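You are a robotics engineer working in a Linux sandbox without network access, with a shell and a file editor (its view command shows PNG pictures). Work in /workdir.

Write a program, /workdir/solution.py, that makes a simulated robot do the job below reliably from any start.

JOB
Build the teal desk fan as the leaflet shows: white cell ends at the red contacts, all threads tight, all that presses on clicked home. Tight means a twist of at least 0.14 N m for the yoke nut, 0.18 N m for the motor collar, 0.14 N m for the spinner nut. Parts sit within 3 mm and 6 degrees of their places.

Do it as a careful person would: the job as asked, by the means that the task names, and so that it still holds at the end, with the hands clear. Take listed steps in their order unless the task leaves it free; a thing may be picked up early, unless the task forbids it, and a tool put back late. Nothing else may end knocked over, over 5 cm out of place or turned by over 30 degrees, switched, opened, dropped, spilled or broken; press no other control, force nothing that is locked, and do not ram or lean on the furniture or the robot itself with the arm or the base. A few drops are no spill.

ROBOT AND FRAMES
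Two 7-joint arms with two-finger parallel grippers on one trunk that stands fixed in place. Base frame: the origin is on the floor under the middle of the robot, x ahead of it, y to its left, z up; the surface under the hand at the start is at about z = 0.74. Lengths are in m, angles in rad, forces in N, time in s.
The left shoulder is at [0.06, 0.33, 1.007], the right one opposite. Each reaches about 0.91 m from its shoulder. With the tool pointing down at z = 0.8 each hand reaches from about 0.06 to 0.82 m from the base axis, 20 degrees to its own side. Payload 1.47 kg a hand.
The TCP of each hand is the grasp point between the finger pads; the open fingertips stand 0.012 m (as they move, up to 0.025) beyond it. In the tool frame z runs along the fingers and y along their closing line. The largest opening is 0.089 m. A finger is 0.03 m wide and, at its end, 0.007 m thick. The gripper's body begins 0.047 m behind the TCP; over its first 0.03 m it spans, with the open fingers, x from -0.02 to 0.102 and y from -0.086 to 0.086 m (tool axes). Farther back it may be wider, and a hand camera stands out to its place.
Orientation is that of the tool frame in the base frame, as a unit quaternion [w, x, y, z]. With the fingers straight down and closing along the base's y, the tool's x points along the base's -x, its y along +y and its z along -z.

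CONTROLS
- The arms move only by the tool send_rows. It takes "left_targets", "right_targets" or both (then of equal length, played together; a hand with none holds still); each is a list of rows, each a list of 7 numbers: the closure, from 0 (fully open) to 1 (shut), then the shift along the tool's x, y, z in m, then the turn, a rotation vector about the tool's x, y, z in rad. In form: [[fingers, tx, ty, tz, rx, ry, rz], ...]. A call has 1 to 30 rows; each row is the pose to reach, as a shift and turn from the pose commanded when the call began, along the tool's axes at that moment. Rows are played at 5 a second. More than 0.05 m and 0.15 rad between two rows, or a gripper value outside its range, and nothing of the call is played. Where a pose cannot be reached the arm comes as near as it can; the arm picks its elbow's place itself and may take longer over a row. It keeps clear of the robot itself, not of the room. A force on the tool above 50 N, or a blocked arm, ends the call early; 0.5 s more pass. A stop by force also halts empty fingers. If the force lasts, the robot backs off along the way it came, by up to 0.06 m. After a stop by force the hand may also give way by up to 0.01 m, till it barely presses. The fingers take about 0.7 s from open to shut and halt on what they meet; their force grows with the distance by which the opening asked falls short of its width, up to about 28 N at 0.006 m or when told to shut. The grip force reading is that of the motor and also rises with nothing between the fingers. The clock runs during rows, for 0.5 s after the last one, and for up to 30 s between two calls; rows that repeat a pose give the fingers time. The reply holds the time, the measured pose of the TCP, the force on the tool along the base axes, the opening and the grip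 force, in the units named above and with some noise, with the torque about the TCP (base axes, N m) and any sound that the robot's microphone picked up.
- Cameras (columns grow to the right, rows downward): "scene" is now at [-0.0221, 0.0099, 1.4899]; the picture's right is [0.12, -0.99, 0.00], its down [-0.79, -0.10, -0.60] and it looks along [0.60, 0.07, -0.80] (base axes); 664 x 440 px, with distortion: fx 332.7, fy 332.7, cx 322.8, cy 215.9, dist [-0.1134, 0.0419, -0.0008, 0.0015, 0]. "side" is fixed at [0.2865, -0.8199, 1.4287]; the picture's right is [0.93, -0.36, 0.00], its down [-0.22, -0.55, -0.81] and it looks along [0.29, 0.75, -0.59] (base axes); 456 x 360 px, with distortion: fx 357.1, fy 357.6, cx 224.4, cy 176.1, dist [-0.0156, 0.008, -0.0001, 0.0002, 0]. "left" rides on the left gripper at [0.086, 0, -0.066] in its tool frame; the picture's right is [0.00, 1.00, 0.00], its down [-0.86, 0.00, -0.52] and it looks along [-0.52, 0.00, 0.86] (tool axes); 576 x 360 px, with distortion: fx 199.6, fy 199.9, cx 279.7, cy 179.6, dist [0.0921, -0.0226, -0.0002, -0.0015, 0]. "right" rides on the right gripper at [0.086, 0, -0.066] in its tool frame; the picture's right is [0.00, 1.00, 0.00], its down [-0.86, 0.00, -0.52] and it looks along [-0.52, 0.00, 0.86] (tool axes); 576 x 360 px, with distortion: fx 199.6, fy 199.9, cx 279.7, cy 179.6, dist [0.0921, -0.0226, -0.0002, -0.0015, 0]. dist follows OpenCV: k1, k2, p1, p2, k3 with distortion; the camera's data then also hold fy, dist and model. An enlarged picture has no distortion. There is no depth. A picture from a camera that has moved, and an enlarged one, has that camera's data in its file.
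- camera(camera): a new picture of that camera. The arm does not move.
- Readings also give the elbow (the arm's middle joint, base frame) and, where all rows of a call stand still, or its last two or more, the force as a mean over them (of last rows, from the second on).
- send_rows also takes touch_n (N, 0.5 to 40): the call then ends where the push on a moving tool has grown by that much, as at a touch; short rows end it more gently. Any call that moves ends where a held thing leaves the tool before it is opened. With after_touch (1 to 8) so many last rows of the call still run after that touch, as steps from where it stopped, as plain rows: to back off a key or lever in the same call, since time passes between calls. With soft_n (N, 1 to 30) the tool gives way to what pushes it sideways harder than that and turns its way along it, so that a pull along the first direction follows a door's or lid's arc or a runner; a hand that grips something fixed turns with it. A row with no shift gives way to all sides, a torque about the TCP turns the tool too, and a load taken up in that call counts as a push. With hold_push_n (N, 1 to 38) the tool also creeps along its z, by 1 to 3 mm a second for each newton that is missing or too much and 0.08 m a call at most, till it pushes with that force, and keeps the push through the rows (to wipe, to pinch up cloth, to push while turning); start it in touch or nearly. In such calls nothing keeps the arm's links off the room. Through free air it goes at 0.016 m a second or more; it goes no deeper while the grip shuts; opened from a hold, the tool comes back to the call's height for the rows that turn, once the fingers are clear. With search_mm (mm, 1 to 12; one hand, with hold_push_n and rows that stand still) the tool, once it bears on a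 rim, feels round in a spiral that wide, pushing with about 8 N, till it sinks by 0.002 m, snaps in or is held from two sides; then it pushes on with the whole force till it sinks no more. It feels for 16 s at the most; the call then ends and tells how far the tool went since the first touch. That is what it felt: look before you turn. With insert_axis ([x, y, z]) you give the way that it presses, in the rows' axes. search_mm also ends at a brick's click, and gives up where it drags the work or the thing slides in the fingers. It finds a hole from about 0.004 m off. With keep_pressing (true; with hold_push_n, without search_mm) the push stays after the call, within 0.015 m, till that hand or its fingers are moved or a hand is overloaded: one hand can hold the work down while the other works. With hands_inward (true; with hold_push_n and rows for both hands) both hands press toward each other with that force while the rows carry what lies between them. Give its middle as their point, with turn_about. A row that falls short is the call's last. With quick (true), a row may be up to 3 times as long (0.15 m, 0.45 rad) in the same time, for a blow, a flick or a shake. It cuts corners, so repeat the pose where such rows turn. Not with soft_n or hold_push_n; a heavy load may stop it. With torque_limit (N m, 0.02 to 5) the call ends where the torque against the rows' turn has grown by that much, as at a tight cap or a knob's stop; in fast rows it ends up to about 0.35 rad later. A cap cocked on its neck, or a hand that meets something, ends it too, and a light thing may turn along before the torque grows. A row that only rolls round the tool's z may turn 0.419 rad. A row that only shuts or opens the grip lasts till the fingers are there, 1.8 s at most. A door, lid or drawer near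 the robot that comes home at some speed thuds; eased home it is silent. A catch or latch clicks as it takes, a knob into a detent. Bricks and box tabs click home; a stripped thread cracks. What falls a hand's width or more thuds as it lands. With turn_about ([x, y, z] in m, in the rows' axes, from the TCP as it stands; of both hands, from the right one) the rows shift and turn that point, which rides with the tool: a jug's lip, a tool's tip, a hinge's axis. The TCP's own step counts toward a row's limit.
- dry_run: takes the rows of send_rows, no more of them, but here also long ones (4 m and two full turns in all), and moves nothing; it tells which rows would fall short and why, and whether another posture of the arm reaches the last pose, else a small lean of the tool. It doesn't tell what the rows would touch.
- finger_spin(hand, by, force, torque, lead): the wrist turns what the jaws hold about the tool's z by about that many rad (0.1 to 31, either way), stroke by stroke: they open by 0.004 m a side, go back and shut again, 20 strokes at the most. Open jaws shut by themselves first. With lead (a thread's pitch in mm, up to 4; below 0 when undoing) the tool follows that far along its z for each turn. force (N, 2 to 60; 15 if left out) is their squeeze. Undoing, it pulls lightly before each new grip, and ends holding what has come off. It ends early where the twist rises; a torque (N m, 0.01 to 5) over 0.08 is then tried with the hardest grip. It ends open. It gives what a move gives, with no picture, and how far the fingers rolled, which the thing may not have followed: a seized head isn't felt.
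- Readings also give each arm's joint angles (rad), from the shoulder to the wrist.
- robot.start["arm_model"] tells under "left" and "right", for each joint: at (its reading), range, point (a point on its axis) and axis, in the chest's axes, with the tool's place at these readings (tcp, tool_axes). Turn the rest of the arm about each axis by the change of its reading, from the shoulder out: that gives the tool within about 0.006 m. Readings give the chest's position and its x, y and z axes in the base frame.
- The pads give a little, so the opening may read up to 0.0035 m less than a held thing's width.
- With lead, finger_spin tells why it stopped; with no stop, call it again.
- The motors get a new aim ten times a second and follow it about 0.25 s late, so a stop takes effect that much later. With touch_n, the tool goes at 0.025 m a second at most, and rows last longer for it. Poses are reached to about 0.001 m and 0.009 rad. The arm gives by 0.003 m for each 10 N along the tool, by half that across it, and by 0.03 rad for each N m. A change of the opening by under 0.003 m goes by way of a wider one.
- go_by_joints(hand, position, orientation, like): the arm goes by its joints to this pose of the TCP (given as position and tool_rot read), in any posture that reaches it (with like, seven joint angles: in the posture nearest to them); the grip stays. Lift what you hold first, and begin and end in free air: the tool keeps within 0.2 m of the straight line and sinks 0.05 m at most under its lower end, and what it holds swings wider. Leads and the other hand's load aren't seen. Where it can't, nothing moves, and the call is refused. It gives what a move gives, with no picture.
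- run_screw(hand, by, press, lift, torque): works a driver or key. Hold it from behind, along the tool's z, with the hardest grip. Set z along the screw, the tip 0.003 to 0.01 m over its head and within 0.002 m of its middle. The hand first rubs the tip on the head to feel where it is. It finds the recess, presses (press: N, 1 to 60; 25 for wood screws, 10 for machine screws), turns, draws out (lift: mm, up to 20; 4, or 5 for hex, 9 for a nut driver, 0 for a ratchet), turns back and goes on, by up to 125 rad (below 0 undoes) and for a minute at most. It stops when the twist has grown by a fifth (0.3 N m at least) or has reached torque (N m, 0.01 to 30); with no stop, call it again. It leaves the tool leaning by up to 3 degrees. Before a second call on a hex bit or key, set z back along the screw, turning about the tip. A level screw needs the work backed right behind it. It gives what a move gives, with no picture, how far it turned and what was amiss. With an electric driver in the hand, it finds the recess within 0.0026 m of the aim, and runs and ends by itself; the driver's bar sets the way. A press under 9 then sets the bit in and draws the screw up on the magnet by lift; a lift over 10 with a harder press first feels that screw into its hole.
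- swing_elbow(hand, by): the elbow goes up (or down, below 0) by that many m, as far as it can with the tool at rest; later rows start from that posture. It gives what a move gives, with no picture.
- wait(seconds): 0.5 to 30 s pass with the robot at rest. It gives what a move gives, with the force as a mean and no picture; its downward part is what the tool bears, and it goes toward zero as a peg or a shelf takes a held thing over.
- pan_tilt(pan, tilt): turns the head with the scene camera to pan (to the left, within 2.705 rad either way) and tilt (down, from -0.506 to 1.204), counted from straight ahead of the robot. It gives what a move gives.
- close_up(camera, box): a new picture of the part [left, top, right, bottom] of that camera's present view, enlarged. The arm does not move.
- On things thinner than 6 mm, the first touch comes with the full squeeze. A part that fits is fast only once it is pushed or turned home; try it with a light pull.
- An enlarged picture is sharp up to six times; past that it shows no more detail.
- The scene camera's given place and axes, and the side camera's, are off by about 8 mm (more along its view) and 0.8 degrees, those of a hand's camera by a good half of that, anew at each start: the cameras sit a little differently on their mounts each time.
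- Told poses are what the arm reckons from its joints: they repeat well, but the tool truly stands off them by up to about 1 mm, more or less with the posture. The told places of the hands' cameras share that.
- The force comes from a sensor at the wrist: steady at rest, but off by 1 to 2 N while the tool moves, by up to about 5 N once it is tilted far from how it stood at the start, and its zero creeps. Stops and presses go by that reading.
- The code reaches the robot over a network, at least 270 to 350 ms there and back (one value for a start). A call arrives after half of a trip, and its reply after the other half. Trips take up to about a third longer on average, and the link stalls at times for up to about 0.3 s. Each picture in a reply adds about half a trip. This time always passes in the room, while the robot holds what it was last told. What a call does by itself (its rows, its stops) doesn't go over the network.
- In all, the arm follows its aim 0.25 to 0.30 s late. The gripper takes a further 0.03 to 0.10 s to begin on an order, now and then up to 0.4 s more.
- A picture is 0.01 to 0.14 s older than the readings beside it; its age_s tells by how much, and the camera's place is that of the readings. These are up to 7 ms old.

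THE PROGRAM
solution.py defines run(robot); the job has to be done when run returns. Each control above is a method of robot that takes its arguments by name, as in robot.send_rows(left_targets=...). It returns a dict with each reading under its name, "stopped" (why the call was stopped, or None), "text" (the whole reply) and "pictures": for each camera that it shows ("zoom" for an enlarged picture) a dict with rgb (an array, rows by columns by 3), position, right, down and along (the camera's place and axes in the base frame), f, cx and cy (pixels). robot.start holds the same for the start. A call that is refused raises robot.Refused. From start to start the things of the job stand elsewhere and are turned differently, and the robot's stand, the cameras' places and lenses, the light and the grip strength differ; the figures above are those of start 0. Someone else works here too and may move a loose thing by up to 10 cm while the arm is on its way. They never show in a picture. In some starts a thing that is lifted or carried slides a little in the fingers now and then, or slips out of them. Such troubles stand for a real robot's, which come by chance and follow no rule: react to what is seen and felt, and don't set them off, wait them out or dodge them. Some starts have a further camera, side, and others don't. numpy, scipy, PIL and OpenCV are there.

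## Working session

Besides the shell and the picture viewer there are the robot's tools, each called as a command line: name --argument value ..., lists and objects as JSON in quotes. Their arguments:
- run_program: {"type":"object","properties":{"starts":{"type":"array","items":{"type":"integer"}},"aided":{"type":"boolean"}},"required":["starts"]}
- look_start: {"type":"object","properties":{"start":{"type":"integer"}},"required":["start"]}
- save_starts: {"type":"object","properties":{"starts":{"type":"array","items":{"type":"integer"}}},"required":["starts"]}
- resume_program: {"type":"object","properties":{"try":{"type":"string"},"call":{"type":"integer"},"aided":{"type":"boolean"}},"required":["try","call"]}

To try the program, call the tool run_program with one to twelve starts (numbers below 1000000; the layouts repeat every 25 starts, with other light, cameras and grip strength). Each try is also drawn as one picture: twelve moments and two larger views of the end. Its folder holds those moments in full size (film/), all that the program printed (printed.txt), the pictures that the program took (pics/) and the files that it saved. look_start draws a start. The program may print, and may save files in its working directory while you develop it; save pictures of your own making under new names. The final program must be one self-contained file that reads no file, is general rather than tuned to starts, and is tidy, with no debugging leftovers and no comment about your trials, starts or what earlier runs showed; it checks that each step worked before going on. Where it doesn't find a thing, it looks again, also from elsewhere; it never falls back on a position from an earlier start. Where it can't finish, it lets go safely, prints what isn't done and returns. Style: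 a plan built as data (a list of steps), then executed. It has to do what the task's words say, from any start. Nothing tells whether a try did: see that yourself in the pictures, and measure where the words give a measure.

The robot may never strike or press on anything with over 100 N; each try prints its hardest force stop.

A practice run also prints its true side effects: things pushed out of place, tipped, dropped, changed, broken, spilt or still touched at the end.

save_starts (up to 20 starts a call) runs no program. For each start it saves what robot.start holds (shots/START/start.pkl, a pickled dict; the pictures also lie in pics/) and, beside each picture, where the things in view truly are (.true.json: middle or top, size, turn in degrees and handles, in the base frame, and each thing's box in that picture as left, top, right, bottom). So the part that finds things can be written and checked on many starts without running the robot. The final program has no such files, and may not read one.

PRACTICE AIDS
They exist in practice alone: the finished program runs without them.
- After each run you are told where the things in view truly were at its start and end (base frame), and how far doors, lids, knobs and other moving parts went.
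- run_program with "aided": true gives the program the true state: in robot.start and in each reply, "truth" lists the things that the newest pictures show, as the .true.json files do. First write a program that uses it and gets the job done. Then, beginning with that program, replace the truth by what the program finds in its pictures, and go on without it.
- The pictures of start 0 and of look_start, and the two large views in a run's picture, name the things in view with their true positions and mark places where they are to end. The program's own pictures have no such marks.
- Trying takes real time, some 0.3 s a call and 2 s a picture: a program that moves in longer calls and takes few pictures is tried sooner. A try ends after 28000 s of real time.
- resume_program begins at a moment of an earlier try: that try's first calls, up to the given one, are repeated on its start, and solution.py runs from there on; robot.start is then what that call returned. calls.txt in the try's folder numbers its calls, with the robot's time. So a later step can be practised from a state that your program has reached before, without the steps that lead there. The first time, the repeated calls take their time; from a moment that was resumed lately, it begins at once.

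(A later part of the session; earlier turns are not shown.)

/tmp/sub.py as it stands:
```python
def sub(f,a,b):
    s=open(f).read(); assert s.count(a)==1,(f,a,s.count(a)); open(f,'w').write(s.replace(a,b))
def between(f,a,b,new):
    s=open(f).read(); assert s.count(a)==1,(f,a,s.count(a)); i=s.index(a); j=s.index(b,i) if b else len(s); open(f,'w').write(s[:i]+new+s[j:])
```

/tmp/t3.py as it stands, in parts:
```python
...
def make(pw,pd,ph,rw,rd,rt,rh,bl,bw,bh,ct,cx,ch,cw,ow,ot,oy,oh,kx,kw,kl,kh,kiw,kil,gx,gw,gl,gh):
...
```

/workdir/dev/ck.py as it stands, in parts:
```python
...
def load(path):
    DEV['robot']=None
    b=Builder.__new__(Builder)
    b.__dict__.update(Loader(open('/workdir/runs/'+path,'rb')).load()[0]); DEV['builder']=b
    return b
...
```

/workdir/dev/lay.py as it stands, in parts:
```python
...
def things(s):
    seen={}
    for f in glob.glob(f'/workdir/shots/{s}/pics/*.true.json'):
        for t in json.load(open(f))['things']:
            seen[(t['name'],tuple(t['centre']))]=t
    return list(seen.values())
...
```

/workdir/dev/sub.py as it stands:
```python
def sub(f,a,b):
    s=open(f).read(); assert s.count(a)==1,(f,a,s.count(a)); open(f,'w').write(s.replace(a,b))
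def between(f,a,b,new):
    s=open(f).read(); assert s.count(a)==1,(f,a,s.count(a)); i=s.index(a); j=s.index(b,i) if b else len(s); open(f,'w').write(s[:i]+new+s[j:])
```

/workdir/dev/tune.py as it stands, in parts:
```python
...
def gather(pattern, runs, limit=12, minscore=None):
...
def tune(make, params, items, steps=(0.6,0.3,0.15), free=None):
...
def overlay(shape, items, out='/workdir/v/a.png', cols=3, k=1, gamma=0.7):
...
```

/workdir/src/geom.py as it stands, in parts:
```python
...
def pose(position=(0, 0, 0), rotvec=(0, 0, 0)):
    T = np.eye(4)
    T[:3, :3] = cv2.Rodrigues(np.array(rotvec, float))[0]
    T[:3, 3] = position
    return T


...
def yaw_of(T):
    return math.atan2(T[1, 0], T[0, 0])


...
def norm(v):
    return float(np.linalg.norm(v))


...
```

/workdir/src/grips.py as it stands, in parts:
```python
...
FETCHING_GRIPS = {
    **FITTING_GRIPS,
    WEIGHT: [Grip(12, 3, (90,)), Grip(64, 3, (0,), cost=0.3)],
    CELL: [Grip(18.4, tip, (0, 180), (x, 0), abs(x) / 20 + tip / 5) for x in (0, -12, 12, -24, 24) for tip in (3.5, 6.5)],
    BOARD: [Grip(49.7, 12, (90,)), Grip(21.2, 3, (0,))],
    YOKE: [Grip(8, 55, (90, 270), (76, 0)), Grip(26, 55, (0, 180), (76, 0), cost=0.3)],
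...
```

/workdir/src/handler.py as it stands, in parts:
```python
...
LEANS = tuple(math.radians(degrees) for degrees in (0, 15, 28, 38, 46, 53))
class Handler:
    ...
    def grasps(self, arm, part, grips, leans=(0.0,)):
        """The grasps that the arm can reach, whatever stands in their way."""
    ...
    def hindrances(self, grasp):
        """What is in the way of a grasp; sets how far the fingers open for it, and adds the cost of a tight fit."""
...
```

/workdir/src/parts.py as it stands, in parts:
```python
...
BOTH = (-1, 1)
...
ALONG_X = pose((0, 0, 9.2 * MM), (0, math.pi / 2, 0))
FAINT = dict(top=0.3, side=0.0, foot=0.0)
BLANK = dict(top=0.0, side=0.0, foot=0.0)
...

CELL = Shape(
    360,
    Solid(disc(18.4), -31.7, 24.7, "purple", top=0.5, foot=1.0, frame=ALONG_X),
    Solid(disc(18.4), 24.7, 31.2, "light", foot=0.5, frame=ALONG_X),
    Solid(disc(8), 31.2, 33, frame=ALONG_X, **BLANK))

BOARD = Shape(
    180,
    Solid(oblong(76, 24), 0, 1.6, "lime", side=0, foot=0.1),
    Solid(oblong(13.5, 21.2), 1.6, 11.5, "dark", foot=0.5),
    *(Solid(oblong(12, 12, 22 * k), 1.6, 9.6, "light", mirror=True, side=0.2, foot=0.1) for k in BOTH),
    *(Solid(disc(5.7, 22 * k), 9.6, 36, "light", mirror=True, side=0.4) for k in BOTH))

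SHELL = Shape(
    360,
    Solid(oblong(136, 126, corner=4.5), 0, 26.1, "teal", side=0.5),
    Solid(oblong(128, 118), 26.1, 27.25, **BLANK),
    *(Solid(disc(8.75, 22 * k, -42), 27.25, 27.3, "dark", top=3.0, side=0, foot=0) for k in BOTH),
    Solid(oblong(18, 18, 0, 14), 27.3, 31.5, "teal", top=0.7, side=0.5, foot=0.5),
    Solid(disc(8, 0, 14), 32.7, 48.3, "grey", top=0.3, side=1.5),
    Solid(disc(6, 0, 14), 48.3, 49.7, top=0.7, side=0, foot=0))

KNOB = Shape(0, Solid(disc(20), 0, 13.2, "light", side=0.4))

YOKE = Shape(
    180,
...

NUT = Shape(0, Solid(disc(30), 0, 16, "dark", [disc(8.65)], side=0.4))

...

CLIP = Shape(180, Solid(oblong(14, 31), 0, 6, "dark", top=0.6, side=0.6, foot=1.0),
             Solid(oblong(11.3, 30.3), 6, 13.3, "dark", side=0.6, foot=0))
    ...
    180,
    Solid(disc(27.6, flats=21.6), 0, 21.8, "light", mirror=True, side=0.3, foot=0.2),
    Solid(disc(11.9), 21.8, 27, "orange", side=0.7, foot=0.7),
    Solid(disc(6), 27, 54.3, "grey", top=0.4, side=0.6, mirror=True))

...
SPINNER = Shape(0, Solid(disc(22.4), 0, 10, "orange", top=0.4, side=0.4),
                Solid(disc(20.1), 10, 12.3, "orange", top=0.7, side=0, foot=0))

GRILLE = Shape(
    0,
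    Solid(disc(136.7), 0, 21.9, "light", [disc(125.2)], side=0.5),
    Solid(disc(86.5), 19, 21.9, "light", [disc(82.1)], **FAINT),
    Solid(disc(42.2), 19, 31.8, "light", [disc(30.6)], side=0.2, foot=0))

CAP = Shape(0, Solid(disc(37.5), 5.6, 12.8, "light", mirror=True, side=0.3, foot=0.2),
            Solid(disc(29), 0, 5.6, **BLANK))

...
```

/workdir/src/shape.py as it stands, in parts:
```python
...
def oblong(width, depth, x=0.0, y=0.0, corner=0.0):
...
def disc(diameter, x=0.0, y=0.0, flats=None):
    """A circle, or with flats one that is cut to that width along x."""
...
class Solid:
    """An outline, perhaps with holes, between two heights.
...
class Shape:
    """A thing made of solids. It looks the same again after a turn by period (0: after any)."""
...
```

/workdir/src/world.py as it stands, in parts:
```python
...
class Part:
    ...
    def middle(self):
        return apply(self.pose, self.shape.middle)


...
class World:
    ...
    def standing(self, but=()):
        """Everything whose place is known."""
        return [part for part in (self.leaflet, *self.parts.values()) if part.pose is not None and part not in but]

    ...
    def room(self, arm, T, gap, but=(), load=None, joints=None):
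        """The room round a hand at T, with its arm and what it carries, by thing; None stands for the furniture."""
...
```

```bash
cd /workdir/dev; cat > /tmp/t7.py <<'EOF'
import sys; sys.path.insert(0,'/workdir/dev')
from tune import *
R=['014_start2','014_start5','014_start6','014_start7','010_start0','010_start1','010_start3']
def G(n): return gather('last look_'+n,R,7)+gather('held_'+n,R,7)
def T(n,make,**q):
    print(n); items=G(n); q=tune(make,q,items,(0.4,0.2)); overlay(make(**q),items[:2]+items[-2:],out=f'/workdir/v/t_{n}.png',cols=4,k=0.8)
T('knob',lambda d,h,r:Shape(0, Solid(disc(d), 0, h, "light", side=0.4,fillet=r)),d=20,h=13.8,r=0.8)
T('nut',lambda d,h,r,b:Shape(0, Solid(disc(d), 0, h, "dark", [disc(b)], side=0.4,fillet=r)),d=30,h=16,r=0.4,b=8.65)
T('cap',lambda d,l,h,r:Shape(0, Solid(disc(d), l, h, "light", mirror=True, side=0.3, foot=0.2,fillet=r),Solid(disc(29), 0, l, **BLANK)),d=37.5,l=5.6,h=13,r=0.8)
T('collar',lambda d,h,b,r:Shape(0, Solid(disc(d), 12, h, "light", [disc(b)], side=0, foot=0,fillet=r),Solid(disc(d), 0, 12, "light", top=0, side=0.3)),d=46.3,h=15,b=14.8,r=0.2)
T('spinner',lambda d,h,d2,h2:Shape(0, Solid(disc(d), 0, h, "orange", top=0.4, side=0.4),Solid(disc(d2), h, h2, "orange", top=0.7, side=0, foot=0)),d=22.4,h=10,d2=20.1,h2=12.3)
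T('cell',lambda d,a,b,c,r:Shape(360,Solid(disc(d), -a, b, "purple", top=0.5, foot=1.0, frame=ALONG_X,fillet=r),Solid(disc(d), b, c, "light", foot=0.5, frame=ALONG_X,fillet=r),Solid(disc(8), c, 33, frame=ALONG_X, **BLANK)),d=18.4,a=31.7,b=24.7,c=31.2,r=0.2)
T('board',lambda w,d,t,bw,bd,bh,pw,pd,ph,s,sh:Shape(180,Solid(oblong(w, d), 0, t, "lime", side=0, foot=0.1),Solid(oblong(bw, bd), t, bh, "dark", foot=0.5),*(Solid(oblong(pw, pd, 22 * k), t, ph, "light", mirror=True, side=0.2, foot=0.1) for k in BOTH),*(Solid(disc(s, 22 * k), ph, sh, "light", mirror=True, side=0.4) for k in BOTH)),w=76,d=24,t=1.6,bw=13.5,bd=21.2,bh=11.5,pw=12,pd=12,ph=9.6,s=5.7,sh=36)
T('motor',lambda d,f,h,r,b,bh,s,sh:Shape(180,Solid(disc(d, flats=f), 0, h, "light", mirror=True, side=0.3, foot=0.2,fillet=r),Solid(disc(b), h, bh, "orange", side=0.7, foot=0.7),Solid(disc(s), bh, sh, "grey", top=0.4, side=0.6, mirror=True)),d=27.6,f=21.6,h=21.8,r=0.2,b=11.9,bh=27,s=6,sh=54.3)
cv2.imwrite('/workdir/v/a.png',np.vstack([cv2.imread(f'/workdir/v/t_{n}.png') for n in ('knob','nut','cap','cell','board','motor')]))
EOF
time python /tmp/t7.py | sed "s/('last', /(/g; s/('held', /(h/g"
```

```text
knob
start 0.693
0.4 0.748 {'d': 20.4, 'h': 13.8, 'r': 0.8}
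0.2 0.752 {'d': 20.4, 'h': 13.6, 'r': 0.8}
[(0.84), (0.87), (0.81), (0.82), (0.87), (0.79), (0.73), (h0.77), (h0.74), (h0.65), (h0.69), (h0.69), (h0.64), (h0.62)]
nut
start 0.605
0.4 0.716 {'d': 30.4, 'h': 16, 'r': 0.0, 'b': 8.65}
0.2 0.719 {'d': 30.2, 'h': 16.2, 'r': 0.0, 'b': 8.65}
[(0.84), (0.78), (0.79), (0.77), (0.71), (0.83), (0.77), (h0.75), (h0.73), (h0.79), (h0.7), (h0.67), (h0.26), (h0.67)]
cap
start 0.656
0.4 0.776 {'d': 38.3, 'l': 6.0, 'h': 13, 'r': 0.8}
0.2 0.778 {'d': 38.3, 'l': 6.0, 'h': 13.2, 'r': 0.8}
[(0.91), (0.89), (h0.67), (h0.65)]
collar
start 0.918
0.4 0.925 {'d': 46.3, 'h': 15.4, 'b': 14.8, 'r': 0.2}
0.2 0.93 {'d': 46.3, 'h': 15.2, 'b': 14.6, 'r': 0.2}
[(0.92), (0.93), (0.93), (0.96), (0.93), (0.94), (0.95), (h0.94), (h0.96), (h0.92), (h0.88), (h0.91), (h0.93), (h0.95)]
spinner
start 0.734
0.4 0.744 {'d': 22.4, 'h': 10, 'd2': 20.1, 'h2': 12.7}
0.2 0.763 {'d': 22.4, 'h': 10, 'd2': 19.9, 'h2': 12.7}
[(0.75), (0.75), (0.75), (h0.85), (h0.77), (h0.71)]
cell
start 0.777
0.4 0.838 {'d': 18.4, 'a': 32.5, 'b': 24.3, 'c': 31.6, 'r': 0.2}
0.2 0.861 {'d': 18.6, 'a': 32.3, 'b': 24.5, 'c': 31.6, 'r': 0.2}
[(0.92), (0.87), (0.9), (0.91), (0.84), (0.87), (0.92), (h0.87), (h0.84), (h0.81), (h0.82), (h0.8), (h0.85), (h0.85)]
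board
start 0.731
0.4 0.773 {'w': 76, 'd': 24, 't': 2.4, 'bw': 13.9, 'bd': 21.2, 'bh': 11.5, 'pw': 12, 'pd': 12, 'ph': 9.6, 's': 5.7, 'sh': 36}
0.2 0.779 {'w': 75.8, 'd': 24, 't': 2.4, 'bw': 13.7, 'bd': 21.2, 'bh': 11.5, 'pw': 11.8, 'pd': 12, 'ph': 9.6, 's': 5.9, 'sh': 36}
[(0.77), (0.81), (0.8), (0.78), (0.76), (0.79), (0.83), (h0.71), (h0.82), (h0.77), (h0.75), (h0.75), (h0.77), (h0.78)]
motor
start 0.778
0.4 0.834 {'d': 28.0, 'f': 22.0, 'h': 21.8, 'r': 0.2, 'b': 11.9, 'bh': 27, 's': 6, 'sh': 53.5}
0.2 0.848 {'d': 28.2, 'f': 22.0, 'h': 21.6, 'r': 0.2, 'b': 11.9, 'bh': 27, 's': 5.8, 'sh': 53.5}
[(0.86), (0.89), (0.88), (0.8), (0.77), (h0.84), (h0.85), (h0.87), (h0.87), (h0.85)]
real	0m31.308s
user	0m31.325s
sys	0m0.188s
```

View /workdir/v/a.png

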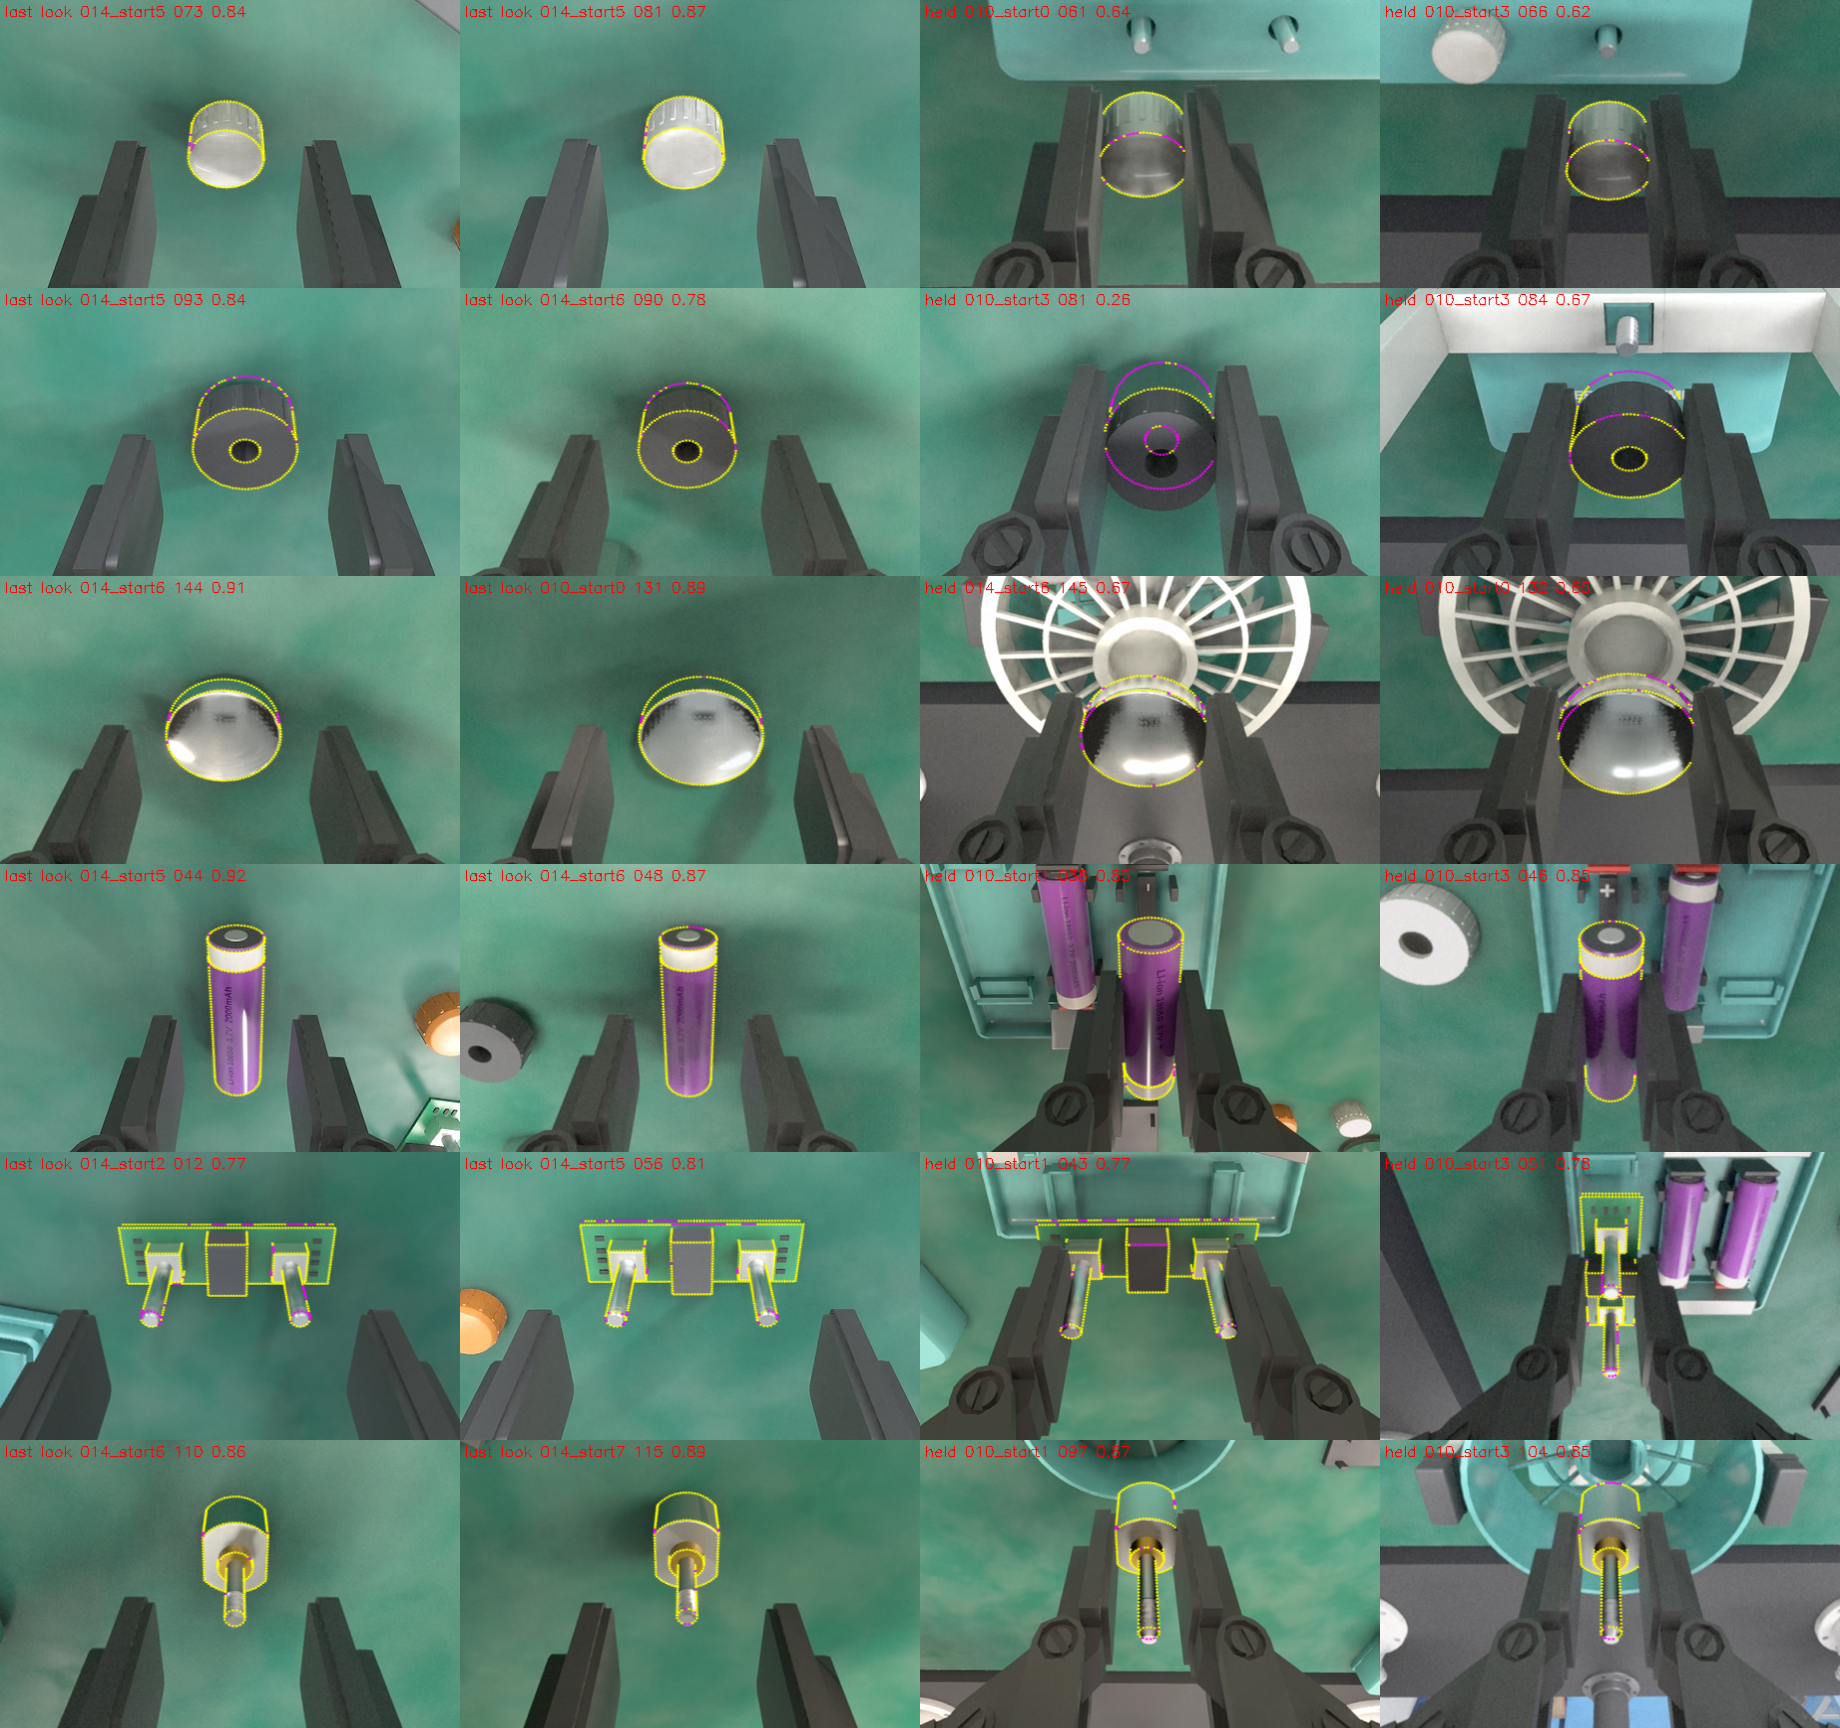

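```bash
cd /workdir/dev; python - <<'EOF'
s=open('/tmp/t7.py').read()
s=s[:s.index("T('knob'")]+'''
T('nut',lambda d,h,l,f,b:Shape(0, Solid(disc(d), l, h, "dark", [disc(b)], side=0.4),Solid(disc(f),0,l,"dark",top=0,side=0.2)),d=30.2,h=16.2,l=4,f=20,b=8.65)
T('clip',lambda w,l,h,w2,l2,h2,r:Shape(180, Solid(oblong(w, l), 0, h, "dark", top=0.6, side=0.6, foot=1.0),Solid(oblong(w2, l2), h, h2, "dark", side=0.6, foot=0,fillet=r)),w=14,l=31,h=6,w2=11.3,l2=30.3,h2=13.3,r=0.2)
T('shell',lambda w,d,c,h,r:Shape(360,Solid(oblong(w, d, corner=c), 0, h, "teal", side=0.5,fillet=r),*SHELL.solids[2:]),w=136.6,d=126.6,c=4.5,h=27.25,r=2)
T('grille',lambda d,h,b,hd,hh,hb:Shape(0,Solid(disc(d), 0, h, "light", [disc(b)], side=0.5),GRILLE.solids[1],Solid(disc(hd), 19, hh, "light", [disc(hb)], side=0.2, foot=0)),d=136.7,h=21.9,b=125.2,hd=42.2,hh=31.8,hb=30.6)
cv2.imwrite('/workdir/v/a.png',np.vstack([cv2.imread(f'/workdir/v/t_{n}.png') for n in ('nut','clip')]))
'''
open('/tmp/t7.py','w').write(s)
EOF
time python /tmp/t7.py | sed "s/('last', /(/g; s/('held', /(h/g"
```

```text
nut
start 0.782
0.4 0.782 {'d': 30.2, 'h': 16.2, 'l': 4, 'f': 20, 'b': 8.65}
0.2 0.782 {'d': 30.2, 'h': 16.2, 'l': 4, 'f': 20, 'b': 8.65}
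[(0.92), (0.84), (0.84), (0.84), (0.79), (0.85), (0.84), (h0.83), (h0.8), (h0.87), (h0.77), (h0.75), (h0.26), (h0.75)]
clip
start 0.82
0.4 0.832 {'w': 14.8, 'l': 30.6, 'h': 6, 'w2': 11.3, 'l2': 30.3, 'h2': 13.3, 'r': 0.2}
0.2 0.836 {'w': 14.8, 'l': 30.8, 'h': 6, 'w2': 11.3, 'l2': 30.3, 'h2': 13.3, 'r': 0.2}
[(0.92), (0.77), (0.54), (0.76), (0.9), (0.88), (0.83), (h0.93), (h0.91), (h0.73), (h0.94), (h0.79), (h0.87), (h0.93)]
shell
start 0.802
0.4 0.818 {'w': 136.6, 'd': 126.2, 'c': 5.7, 'h': 27.25, 'r': 2}
0.2 0.818 {'w': 136.6, 'd': 126.2, 'c': 5.7, 'h': 27.25, 'r': 2}
[(0.88), (0.88), (0.92), (0.88), (0.85), (0.87), (0.88), (h0.94), (h0.49), (h0.41), (h0.87), (h0.88), (h0.82), (h0.87)]
grille
start 0.891
0.4 0.897 {'d': 136.7, 'h': 21.9, 'b': 125.2, 'hd': 42.2, 'hh': 31.4, 'hb': 30.6}
0.2 0.897 {'d': 136.7, 'h': 21.9, 'b': 125.2, 'hd': 42.2, 'hh': 31.4, 'hb': 30.6}
[(0.91), (0.9), (0.9), (0.88), (h0.92), (h0.89), (h0.89), (h0.88)]
real	0m19.274s
user	0m19.370s
sys	0m0.100s
```

View /workdir/v/a.png

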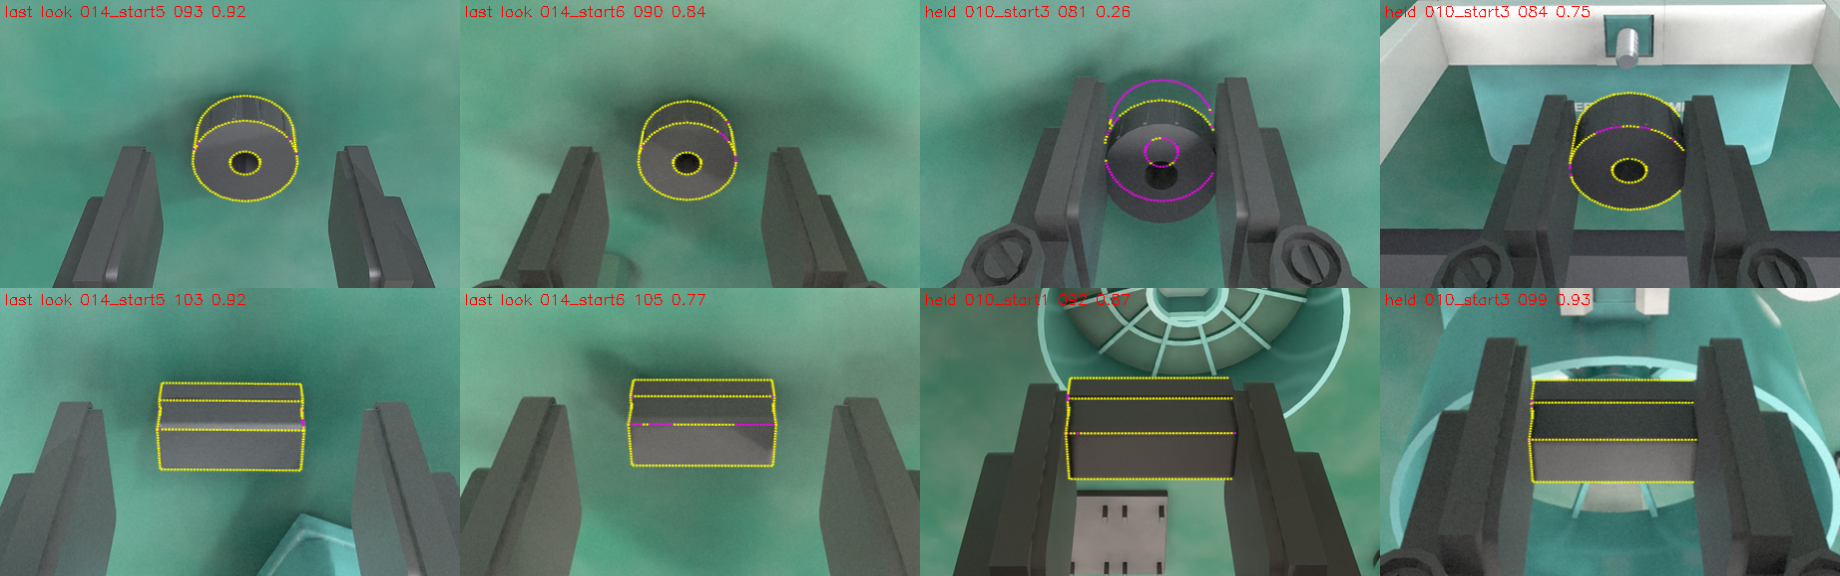

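```bash
cd /workdir/src; PYTHONPATH=../dev python - <<'EOF'
from sub import *
between('parts.py','CELL = Shape(','YOKE = Shape(','''CELL = Shape(
    360,
    Solid(disc(18.5), -32.3, 24.5, "purple", top=0.5, foot=1.0, frame=ALONG_X),
    Solid(disc(18.5), 24.5, 31.6, "light", foot=0.5, fillet=0.2, frame=ALONG_X),
    Solid(disc(8), 31.6, 33, frame=ALONG_X, **BLANK))

BOARD = Shape(
    180,
    Solid(oblong(75.8, 24), 0, 2.4, "lime", side=0, foot=0.1),
    Solid(oblong(13.7, 21.2), 2.4, 11.5, "dark", foot=0.5),
    *(Solid(oblong(11.9, 12, 22 * k), 2.4, 9.6, "light", mirror=True, side=0.2, foot=0.1) for k in BOTH),
    *(Solid(disc(5.9, 22 * k), 9.6, 36, "light", mirror=True, side=0.4) for k in BOTH))

SHELL = Shape(
    360,
    Solid(oblong(136.6, 126.2, corner=5.7), 0, 27.25, "teal", side=0.5, fillet=2.0),
    *(Solid(disc(8.75, 22 * k, -42), 27.25, 27.3, "dark", top=3.0, side=0, foot=0) for k in BOTH),
    Solid(oblong(18, 18, 0, 14), 27.3, 31.5, "teal", top=0.7, side=0.5, foot=0.5),
    Solid(disc(8, 0, 14), 32.7, 48.3, "grey", top=0.3, side=1.5),
    Solid(disc(6, 0, 14), 48.3, 49.7, top=0.7, side=0, foot=0))

KNOB = Shape(0, Solid(disc(20.4), 0, 13.7, "light", side=0.4, fillet=0.8))

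''')
sub('parts.py','''NUT = Shape(0, Solid(disc(30), 0, 16, "dark", [disc(8.65)], side=0.4))''','''NUT = Shape(0, Solid(disc(30.2), 4, 16.2, "dark", [disc(8.65)], side=0.4),
            Solid(disc(22), 0, 4, "dark", [disc(8.65)], **FAINT))''')
sub('parts.py','oblong(14, 31), 0, 6','oblong(14.6, 30.8), 0, 6')
sub('parts.py','disc(27.6, flats=21.6), 0, 21.8, "light", mirror=True, side=0.3, foot=0.2)','disc(28.1, flats=22), 0, 21.7, "light", mirror=True, side=0.3, foot=0.2, fillet=0.2)')
sub('parts.py','Solid(disc(11.9), 21.8, 27','Solid(disc(11.9), 21.7, 27')
sub('parts.py','Solid(disc(6), 27, 54.3','Solid(disc(5.9), 27, 53.7')
sub('parts.py','Solid(disc(20.1), 10, 12.3','Solid(disc(19.9), 10, 12.7')
sub('parts.py','19, 31.8, "light"','19, 31.5, "light"')
sub('parts.py','Solid(disc(37.5), 5.6, 12.8, "light", mirror=True, side=0.3, foot=0.2)','Solid(disc(38.3), 6, 13.2, "light", mirror=True, side=0.3, foot=0.2, fillet=0.8)')
sub('parts.py','Solid(disc(29), 0, 5.6, **BLANK)','Solid(disc(29), 0, 6, **BLANK)')
EOF
cd ../dev; cat > /tmp/t8.py <<'EOF'
import sys; sys.path.insert(0,'/workdir/dev')
from ck import *
from collections import Counter
for ck,name in (('014_start5/ck_13.pkl','clip2'),('014_start7/ck_17.pkl','spinner')):
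    b=load(ck); part=b.world.parts[name]
    print(name,part.pose[:3,3],math.degrees(yaw_of(part.pose)),part.doubt,'bench',b.world.bench[:3,3],'leaflet',b.world.leaflet.pose[:3,3],[ (p.name,p.pose[:2,3]) for p in b.world.standing([part]) if norm(p.middle-part.middle)<0.15+p.shape.radius])
    gs=[g for arm in b.arms for g in b.grasps(arm,part,FETCHING_GRIPS[part.shape],LEANS)]
    print(len(gs),Counter(tuple(sorted(t.name if t else 'None' for t in b.hindrances(g))) for g in gs), [norm(part.middle[:2]-a.shoulder[:2]) for a in b.arms])
    for g in gs[:3]: print({(t.name if t else None):round(v*1000,1) for t,v in b.world.room(g.arm,g.tool,g.gap).items()})
EOF
python /tmp/t8.py; tail -12 ../runs/014_start7/log.txt | cut -c1-150; cat lay.py | head -40
```

```text
clip2 [ 0.91 -0.34  0.74] 126.86070795907173 0.005701023004527019 bench [ 0.61 -0.03  0.74] leaflet [ 0.81 -0.04  0.74] [('leaflet', array([ 0.81, -0.04]))]
0 Counter() [1.0807170710634444, 0.8460437006316832]
spinner [ 0.91 -0.31  0.74] 0.0 0.0034880583150393046 bench [ 0.62 -0.03  0.74] leaflet [ 0.83 -0.01  0.74] [('leaflet', array([ 0.83, -0.01]))]
1 Counter({('leaflet',): 1}) [1.065551633986702, 0.8496929414129046]
{'leaflet': np.float64(-19.3), 'spinner': np.float64(-1.1), None: np.float64(4.6)}
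[585 1002s] press 0.69 [ 0.07 -0.5   1.37] [-0.1 -0.1 -0.6] [] 
[586 1004s] press -0.04 [ 0.17 -0.1   0.27] [-0.2 -0.2 -0.3] [] 
[587 1004s] press -0.80 [ 0.17 -0.2   0.27] [-0.5  0.3  2.1] [] 
[591 1009s] locate impeller 0.86 0.96 [ 0.51 -0.29  0.    0.    0.    2.76] #128
[591 1009s] after impeller [   0.43    0.39   27.5     0.      0.   1259.39] [] 
[591 1009s] CHECKPOINT 17 call 591 real 1181 
[591 1009s] === STEP 17 spinner nut 
[591 1009s] TROUBLE the spinner cannot be reached 
[591 1009s] TROUBLE the spinner cannot be reached 
[591 1009s] TROUBLE the spinner cannot be reached 
[591 1009s] TROUBLE the spinner cannot be reached 
[591 1009s] TROUBLE the spinner cannot be reached 
import json,glob,pickle,cv2,numpy as np
def things(s):
    seen={}
    for f in glob.glob(f'/workdir/shots/{s}/pics/*.true.json'):
        for t in json.load(open(f))['things']:
            seen[(t['name'],tuple(t['centre']))]=t
    return list(seen.values())
def proj(c,P):
    d=P-c['position']; X=d@c['right'];Y=d@c['down'];Z=d@c['along']
    x=X/Z;y=Y/Z
    if 'dist' in c:
        k1,k2,p1,p2,k3=c['dist'];r=x*x+y*y;g=1+k1*r+k2*r*r
        x,y=x*g+2*p1*x*y+p2*(r+2*x*x),y*g+p1*(r+2*y*y)+2*p2*x*y
    return c['f']*x+c['cx'],c.get('fy',c['f'])*y+c['cy']
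if __name__=='__main__':
  T=[]
  for s in range(25):
    d=pickle.load(open(f'/workdir/shots/{s}/start.pkl','rb'))
    c=d['pictures']['scene']
    k=270
    xs=1.05-np.arange(int(0.95*k))/k; ys=0.75-np.arange(int(1.45*k))/k
    X,Y=np.meshgrid(xs,ys,indexing='ij')
    u,v=proj(c,np.stack([X,Y,0*X+0.74],-1))
    im=cv2.remap(c['rgb'][...,::-1].copy(),u.astype('f4'),v.astype('f4'),cv2.INTER_LINEAR)
    px=lambda x,y:(int((0.75-y)*k),int((1.05-x)*k))
    for sy in (0.33,-0.33): cv2.circle(im,px(0.06,sy),int(0.71*k),(0,255,255),1)
    for t in things(s):
        a=np.radians(t['yaw']);R=np.array([[np.cos(a),-np.sin(a)],[np.sin(a),np.cos(a)]])
        P=np.array([[1,1],[1,-1],[-1,-1],[-1,1]])*np.array(t['size'][:2])/2@R.T+t['centre'][:2]
        cv2.polylines(im,[np.array([px(*p) for p in P])],True,(0,0,255) if t['name']=='desk fan base' else (255,0,255),1)
    cv2.putText(im,str(s),(3,14),0,0.5,(0,0,255),2)
    T.append(im)
    far=[(t['name'],t['centre'][:2],round(min(np.hypot(t['centre'][0]-0.06,t['centre'][1]-sy) for sy in (.33,-.33)),3)) for t in things(s)]
    print(s,[f for f in far if f[2]>0.70 or f[0]=='desk fan base'])
  T+= [0*T[0]]*3
  cv2.imwrite('/workdir/v/a.png',np.vstack([np.hstack(T[i*4:i*4+4]) for i in range(7)]))
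```

```bash
cd /workdir/dev; python - <<'EOF'
from lay import *
for s in range(25):
    T=things(s)
    far=[(t['name'].replace('desk fan ',''),[round(x,2) for x in t['centre'][:2]],t['yaw'],round(float(min(np.hypot(t['centre'][0]-0.06,t['centre'][1]-sy) for sy in (.33,-.33))),3)) for t in T]
    print(s,[f for f in far if f[3]>0.76])
print([t['name'] for t in things(5)])
EOF
grep -h -i 'dry\|reach' /workdir/runs/014_start*/replies.txt | cut -c1-150 | sort | uniq -c | sort -rn | head -5
```

```text
0 [('fan yoke', [0.87, -0.34], -89.0, 0.806), ('control knob', [0.76, -0.01], -97.0, 0.77)]
1 []
2 [('steel weight', [0.9, -0.27], -32.0, 0.846), ('steel weight', [0.81, -0.23], 1.0, 0.761)]
3 [('yoke nut', [0.78, 0.04], -147.0, 0.772)]
4 []
5 [('pivot clip', [0.91, -0.34], -54.0, 0.845)]
6 []
7 [('steel weight', [0.84, -0.33], -132.0, 0.776)]
8 [('fan drum', [0.79, 0.06], -91.0, 0.782), ('dial board', [0.9, -0.43], 122.0, 0.85)]
9 [('control knob', [0.8, -0.03], 137.0, 0.795), ('pivot clip', [0.85, -0.38], -11.0, 0.789)]
10 [('yoke nut', [0.77, 0.0], 38.0, 0.782)]
11 []
12 [('yoke nut', [0.78, -0.07], 64.0, 0.766)]
13 [('steel weight', [0.83, -0.22], 10.0, 0.776)]
14 [('control knob', [0.79, 0.03], 110.0, 0.789), ('control knob', [0.87, -0.27], 12.0, 0.813)]
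15 []
16 []
17 []
18 [('yoke nut', [0.84, -0.41], -93.0, 0.78), ('pivot clip', [0.92, -0.33], 3.0, 0.86)]
19 []
20 []
21 [('control knob', [0.76, 0.01], 134.0, 0.765)]
22 [('dial board', [0.86, -0.4], 92.0, 0.805)]
23 []
24 [('yoke nut', [0.78, -0.07], 170.0, 0.763)]
['desk fan base', 'steel weight', 'steel weight', 'fan yoke', 'fan drum', 'fan motor', 'desk fan impeller', 'fan cell', 'fan cell', 'dial board', 'base shell', 'control knob', 'control knob', 'yoke nut', 'pivot clip', 'pivot clip']
```

```bash
cd /workdir/runs; for r in 014_start5 014_start6 014_start7; do echo == $r; python - $r <<'EOF'
import sys,re
L=open(sys.argv[1]+'/log.txt').read().splitlines()
on=False
for i,l in enumerate(L):
    if 'STEP' in l: on=any(k in l for k in('nut','collar')); on and print(l)
    if not on: continue
    w=l.split('] ',1)[1]
    if w.startswith('press') and not L[i+1].split('] ',1)[1].startswith('press') or w.startswith('tighten') or w.startswith('stroke') and (int(w.split()[1]) in (0,1,2) or 'stopped' in w or 'stopped' in L[i+1]): print('  ',re.sub(' +',' ',w)[:105])
EOF
done
```

```text
== 014_start5
[373 558s] === STEP 10 yoke nut 
   press 6.26 [0.54 0.18 8.03] [-0.8 -1.6 3.9] [] 
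   stroke 0 7.73 [0.54 0.2 7.73] 1.70 [-1.1 -1.2 4.1] [0.01 0. 0.02] 29.30 [] None 
   stroke 1 7.73 [0.24 0.4 7.83] 1.70 [-0.7 0.5 2.2] [-0.06 0.03 0.01] 29.50 [] None 
   stroke 2 7.43 [0.24 0.4 7.73] 1.70 [0. 2.2 1.8] [ 0. -0.01 0.02] 30.00 [] None 
   stroke 20 1.33 [0.64 0.4 2.23] 1.70 [-0.3 0.6 3.5] [-0.09 0.11 0.02] 29.30 [] None 
   stroke 21 1.13 [0.44 0.9 1.43] 1.69 [0.2 1.2 0.7] [ 0.01 0.04 -0.14] 29.50 [] stopped in row 5 (right han
   press -2.31 [0.94 0.78 2.83] [-2.1 -3.1 7.9] [] 
   tighten [1.14 1.2 2.43] 0.09 [ 1.1 -2.5 5.3] [-0.08 0.02 0.11] 30.00 [] 
   tighten [1.44 1.3 1.93] 0.19 [ 1. -0.5 4. ] [ 0.03 -0.03 0.07] 29.50 [] 
   tighten [1.44 1.4 1.23] 0.29 [ 1. -0.8 4. ] [ 0. -0.01 0.09] 29.30 [] 
   tighten [1.34 1.4 1.13] 0.39 [ 1.7 -0.1 2.7] [0. 0. 0.19] 29.30 [] 
   tighten [1.34 1.4 1.13] 0.49 [ 1.4 -1.6 3.7] [-0.04 0.04 0.23] 28.80 [] 
   tighten [1.34 1.3 1.03] 0.59 [ 1.3 -2.1 3.4] [-0.03 0.02 0.25] 28.80 [] 
== 014_start6
[318 494s] === STEP 10 yoke nut 
   press 4.91 [ 0.36 -0.13 7.64] [-1.2 -0.6 5. ] [] 
   stroke 0 7.34 [0.54 1.17 7.34] 1.69 [-2.6 0.9 4.6] [-0.08 0.1 0.03] 30.00 [] None 
   stroke 1 6.84 [0.74 1.37 6.84] 1.70 [0.2 3.3 2.2] [-0.12 0.1 0.03] 29.60 [] None 
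   stroke 2 6.34 [0.74 1.17 6.34] 1.70 [0.4 3.2 1.4] [-0.13 0.12 0.04] 28.90 [] None 
   stroke 20 1.84 [0.84 0.87 1.64] 1.70 [-0.1 2.8 1.9] [-0.09 0.06 -0.02] 30.00 [] None 
   stroke 21 1.64 [0.94 0.87 1.34] 1.67 [1.1 1.2 0.4] [-0.04 0.05 -0.12] 29.60 [] stopped in row 5 (right ha
   press -3.08 [1.56 0.47 2.44] [-2.5 -4.2 11.8] [] 
   tighten [1.04 1.47 2.34] 0.09 [ 0.5 -4.4 10.8] [-0.23 0.13 0.21] 28.90 [] 
   tighten [1.14 1.47 2.14] 0.19 [ 0.5 -2.5 9.8] [-0.14 0.11 0.24] 28.90 [] 
   tighten [1.24 1.57 2.04] 0.28 [-0.3 -1.9 10.3] [-0.22 0.1 0.32] 29.30 [] 
[490 810s] === STEP 15 collar 
   press 4.14 [-0.13 -0.13 6.08] [-0.2 -1.2 4.4] [] 
   stroke 0 5.58 [0.68 0.7 5.58] 2.80 [-0.2 -0.1 3.1] [-0.08 0.09 0.03] 45.20 [] None 
   stroke 1 4.98 [ 0.38 -0.3 4.58] 2.80 [0.7 0.5 0.2] [-0.01 0.05 0.01] 46.00 [] None 
   stroke 2 4.28 [ 0.18 -0.5 4.28] 2.80 [ 1.1 -2. 1.6] [-0.08 0.07 0.03] 46.00 [] None 
   stroke 5 1.88 [0.28 0.3 1.98] 2.80 [0.7 0.6 0.8] [-0.08 0.08 0. ] 46.00 [] None 
   stroke 6 1.08 [ 0.68 -0.4 0.98] 2.24 [ 0.6 -0.3 0.7] [-0.05 0.1 -0.28] 46.00 [] stopped in row 7 (right h
   press -3.66 [1.47 0.47 0.68] [-0.3 -1.8 8.2] [] 
   tighten [0.78 0.4 0.68] 0.09 [ 0.5 -0.4 7.9] [-0.18 0.12 0.14] 45.60 [] 
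   tighten [0.48 1.1 0.78] 0.18 [-0.3 -0.3 7.7] [-0.18 0.08 0.39] 46.00 [] 
[568 959s] === STEP 17 spinner nut 
   press 3.77 [-0.3 0.03 5.69] [-0.8 1.3 3.7] [] 
   stroke 0 5.09 [ 0.31 -0.97 5.09] 2.80 [-0.5 1.6 3.6] [-0.02 0.05 0.01] 21.70 [] None 
   stroke 1 4.69 [-0.29 -0.57 4.09] 2.81 [-0.2 0. 2.6] [0.02 0.06 0.01] 22.00 [] None 
   stroke 2 4.39 [0.01 0.33 4.29] 2.81 [-0.3 0.7 2.3] [0.01 0.08 0.01] 21.70 [] None 
   stroke 12 -0.41 [ 0.01 -0.17 -0.81] 2.81 [-0.2 -1.4 1.8] [-0.05 0.03 0.01] 22.00 [] None 
   stroke 13 -0.71 [-0.39 -0.27 -0.91] 1.31 [ 0. -0.3 -0.1] [-0.02 0.01 -0.17] 21.70 [] stopped in row 5 (le
   press -5.28 [ 0.7 -1.97 0.19] [-1.2 1.5 8.3] [] 
   tighten [ 0.71 -0.77 -0.21] 0.09 [-1.2 1.5 7.8] [-0.01 0.05 0.11] 21.70 [] 
   tighten [ 0.41 -0.77 -0.31] 0.18 [0. 0.8 6.1] [-0.06 0.05 0.16] 21.70 [] 
   tighten [ 0.61 -1.07 -0.31] 0.28 [-0.7 0.8 6.5] [0.03 0.07 0.15] 21.70 [] 
   tighten [ 0.41 -1.17 -0.31] 0.38 [-0.5 0.3 6.1] [-0.05 0.05 0.22] 21.70 [] 
   tighten [ 0.41 -1.17 -0.41] 0.48 [-0.8 0.4 5.9] [-0.05 0.04 0.28] 21.70 [] 
== 014_start7
[329 518s] === STEP 10 yoke nut 
   press 5.57 [0.38 0.01 8.3 ] [-1.1 -1.1 4.4] [] 
   stroke 0 7.90 [0.09 0.54 7.9 ] 1.70 [-1. -0.8 4. ] [-0.09 0.08 0.04] 30.00 [] None 
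   stroke 1 7.40 [0.29 0.34 7.9 ] 1.70 [0. 2.8 1.5] [-0.07 0.05 -0.02] 29.20 [] None 
   stroke 2 6.90 [0.09 0.34 7.7 ] 1.70 [0.4 2.7 1.3] [-0.04 0.07 0. ] 29.20 [] None 
   stroke 20 -0.20 [0.59 0.44 0.7 ] 1.70 [0.4 3.1 1.9] [-0.09 0.02 -0.02] 29.60 [] None 
   stroke 21 -0.50 [0.79 0.34 0.3 ] 1.68 [-0.1 1.9 0.5] [-0.07 0. -0.18] 28.90 [] stopped in row 5 (right ha
   press -3.97 [1.68 0.81 1.1 ] [-1.9 -2. 6.8] [] 
   tighten [1.39 1.24 0.9 ] 0.09 [ 0.8 -0.1 4.8] [-0.08 0.05 0.16] 29.20 [] 
   tighten [1.39 1.04 0.9 ] 0.19 [0.4 0. 4.8] [-0.1 0.05 0.2 ] 29.20 [] 
   tighten [1.49 0.94 0.8 ] 0.29 [ 0.2 -0.4 5.3] [-0.11 -0.01 0.24] 28.90 [] 
   tighten [1.59 0.94 0.6 ] 0.38 [-0.2 -0.5 6.4] [-0.08 -0.02 0.3 ] 29.20 [] 
[528 878s] === STEP 15 collar 
   press 4.93 [0.6 0.45 6.83] [-0.3 -0.2 3.9] [] 
   stroke 0 6.03 [-0.1 0.58 6.03] 2.80 [0.2 0.5 2.2] [-0.11 0.09 0.04] 45.50 [] None 
   stroke 1 4.93 [-0.2 -0.22 5.13] 2.80 [0.7 1.2 0.1] [-0.09 0.06 0.03] 45.90 [] None 
   stroke 2 4.13 [ 0.4 -0.12 4.23] 2.80 [-0.1 0.1 2.4] [-0.07 0.04 0.02] 45.50 [] None 
   stroke 5 1.63 [ 0.2 -0.12 1.83] 2.80 [ 0.5 0.6 -0.1] [-0.03 0.03 0.04] 45.90 [] None 
   stroke 6 0.83 [0. 0.18 1.33] 2.23 [0.5 0.3 0.2] [-0.03 0.05 -0.26] 44.80 [] stopped in row 7 (right hand)
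   press -3.79 [0.9 1.55 1.83] [-1.3 -0.5 8.9] [] 
   tighten [0.5 1.48 1.83] 0.08 [-1.1 -1.9 8.9] [-0.03 0.11 0.17] 44.80 [] 
   tighten [0.2 1.78 1.53] 0.17 [-1.6 -0.4 8.9] [-0.17 0.06 0.45] 44.80 [] 
[591 1009s] === STEP 17 spinner nut 
```

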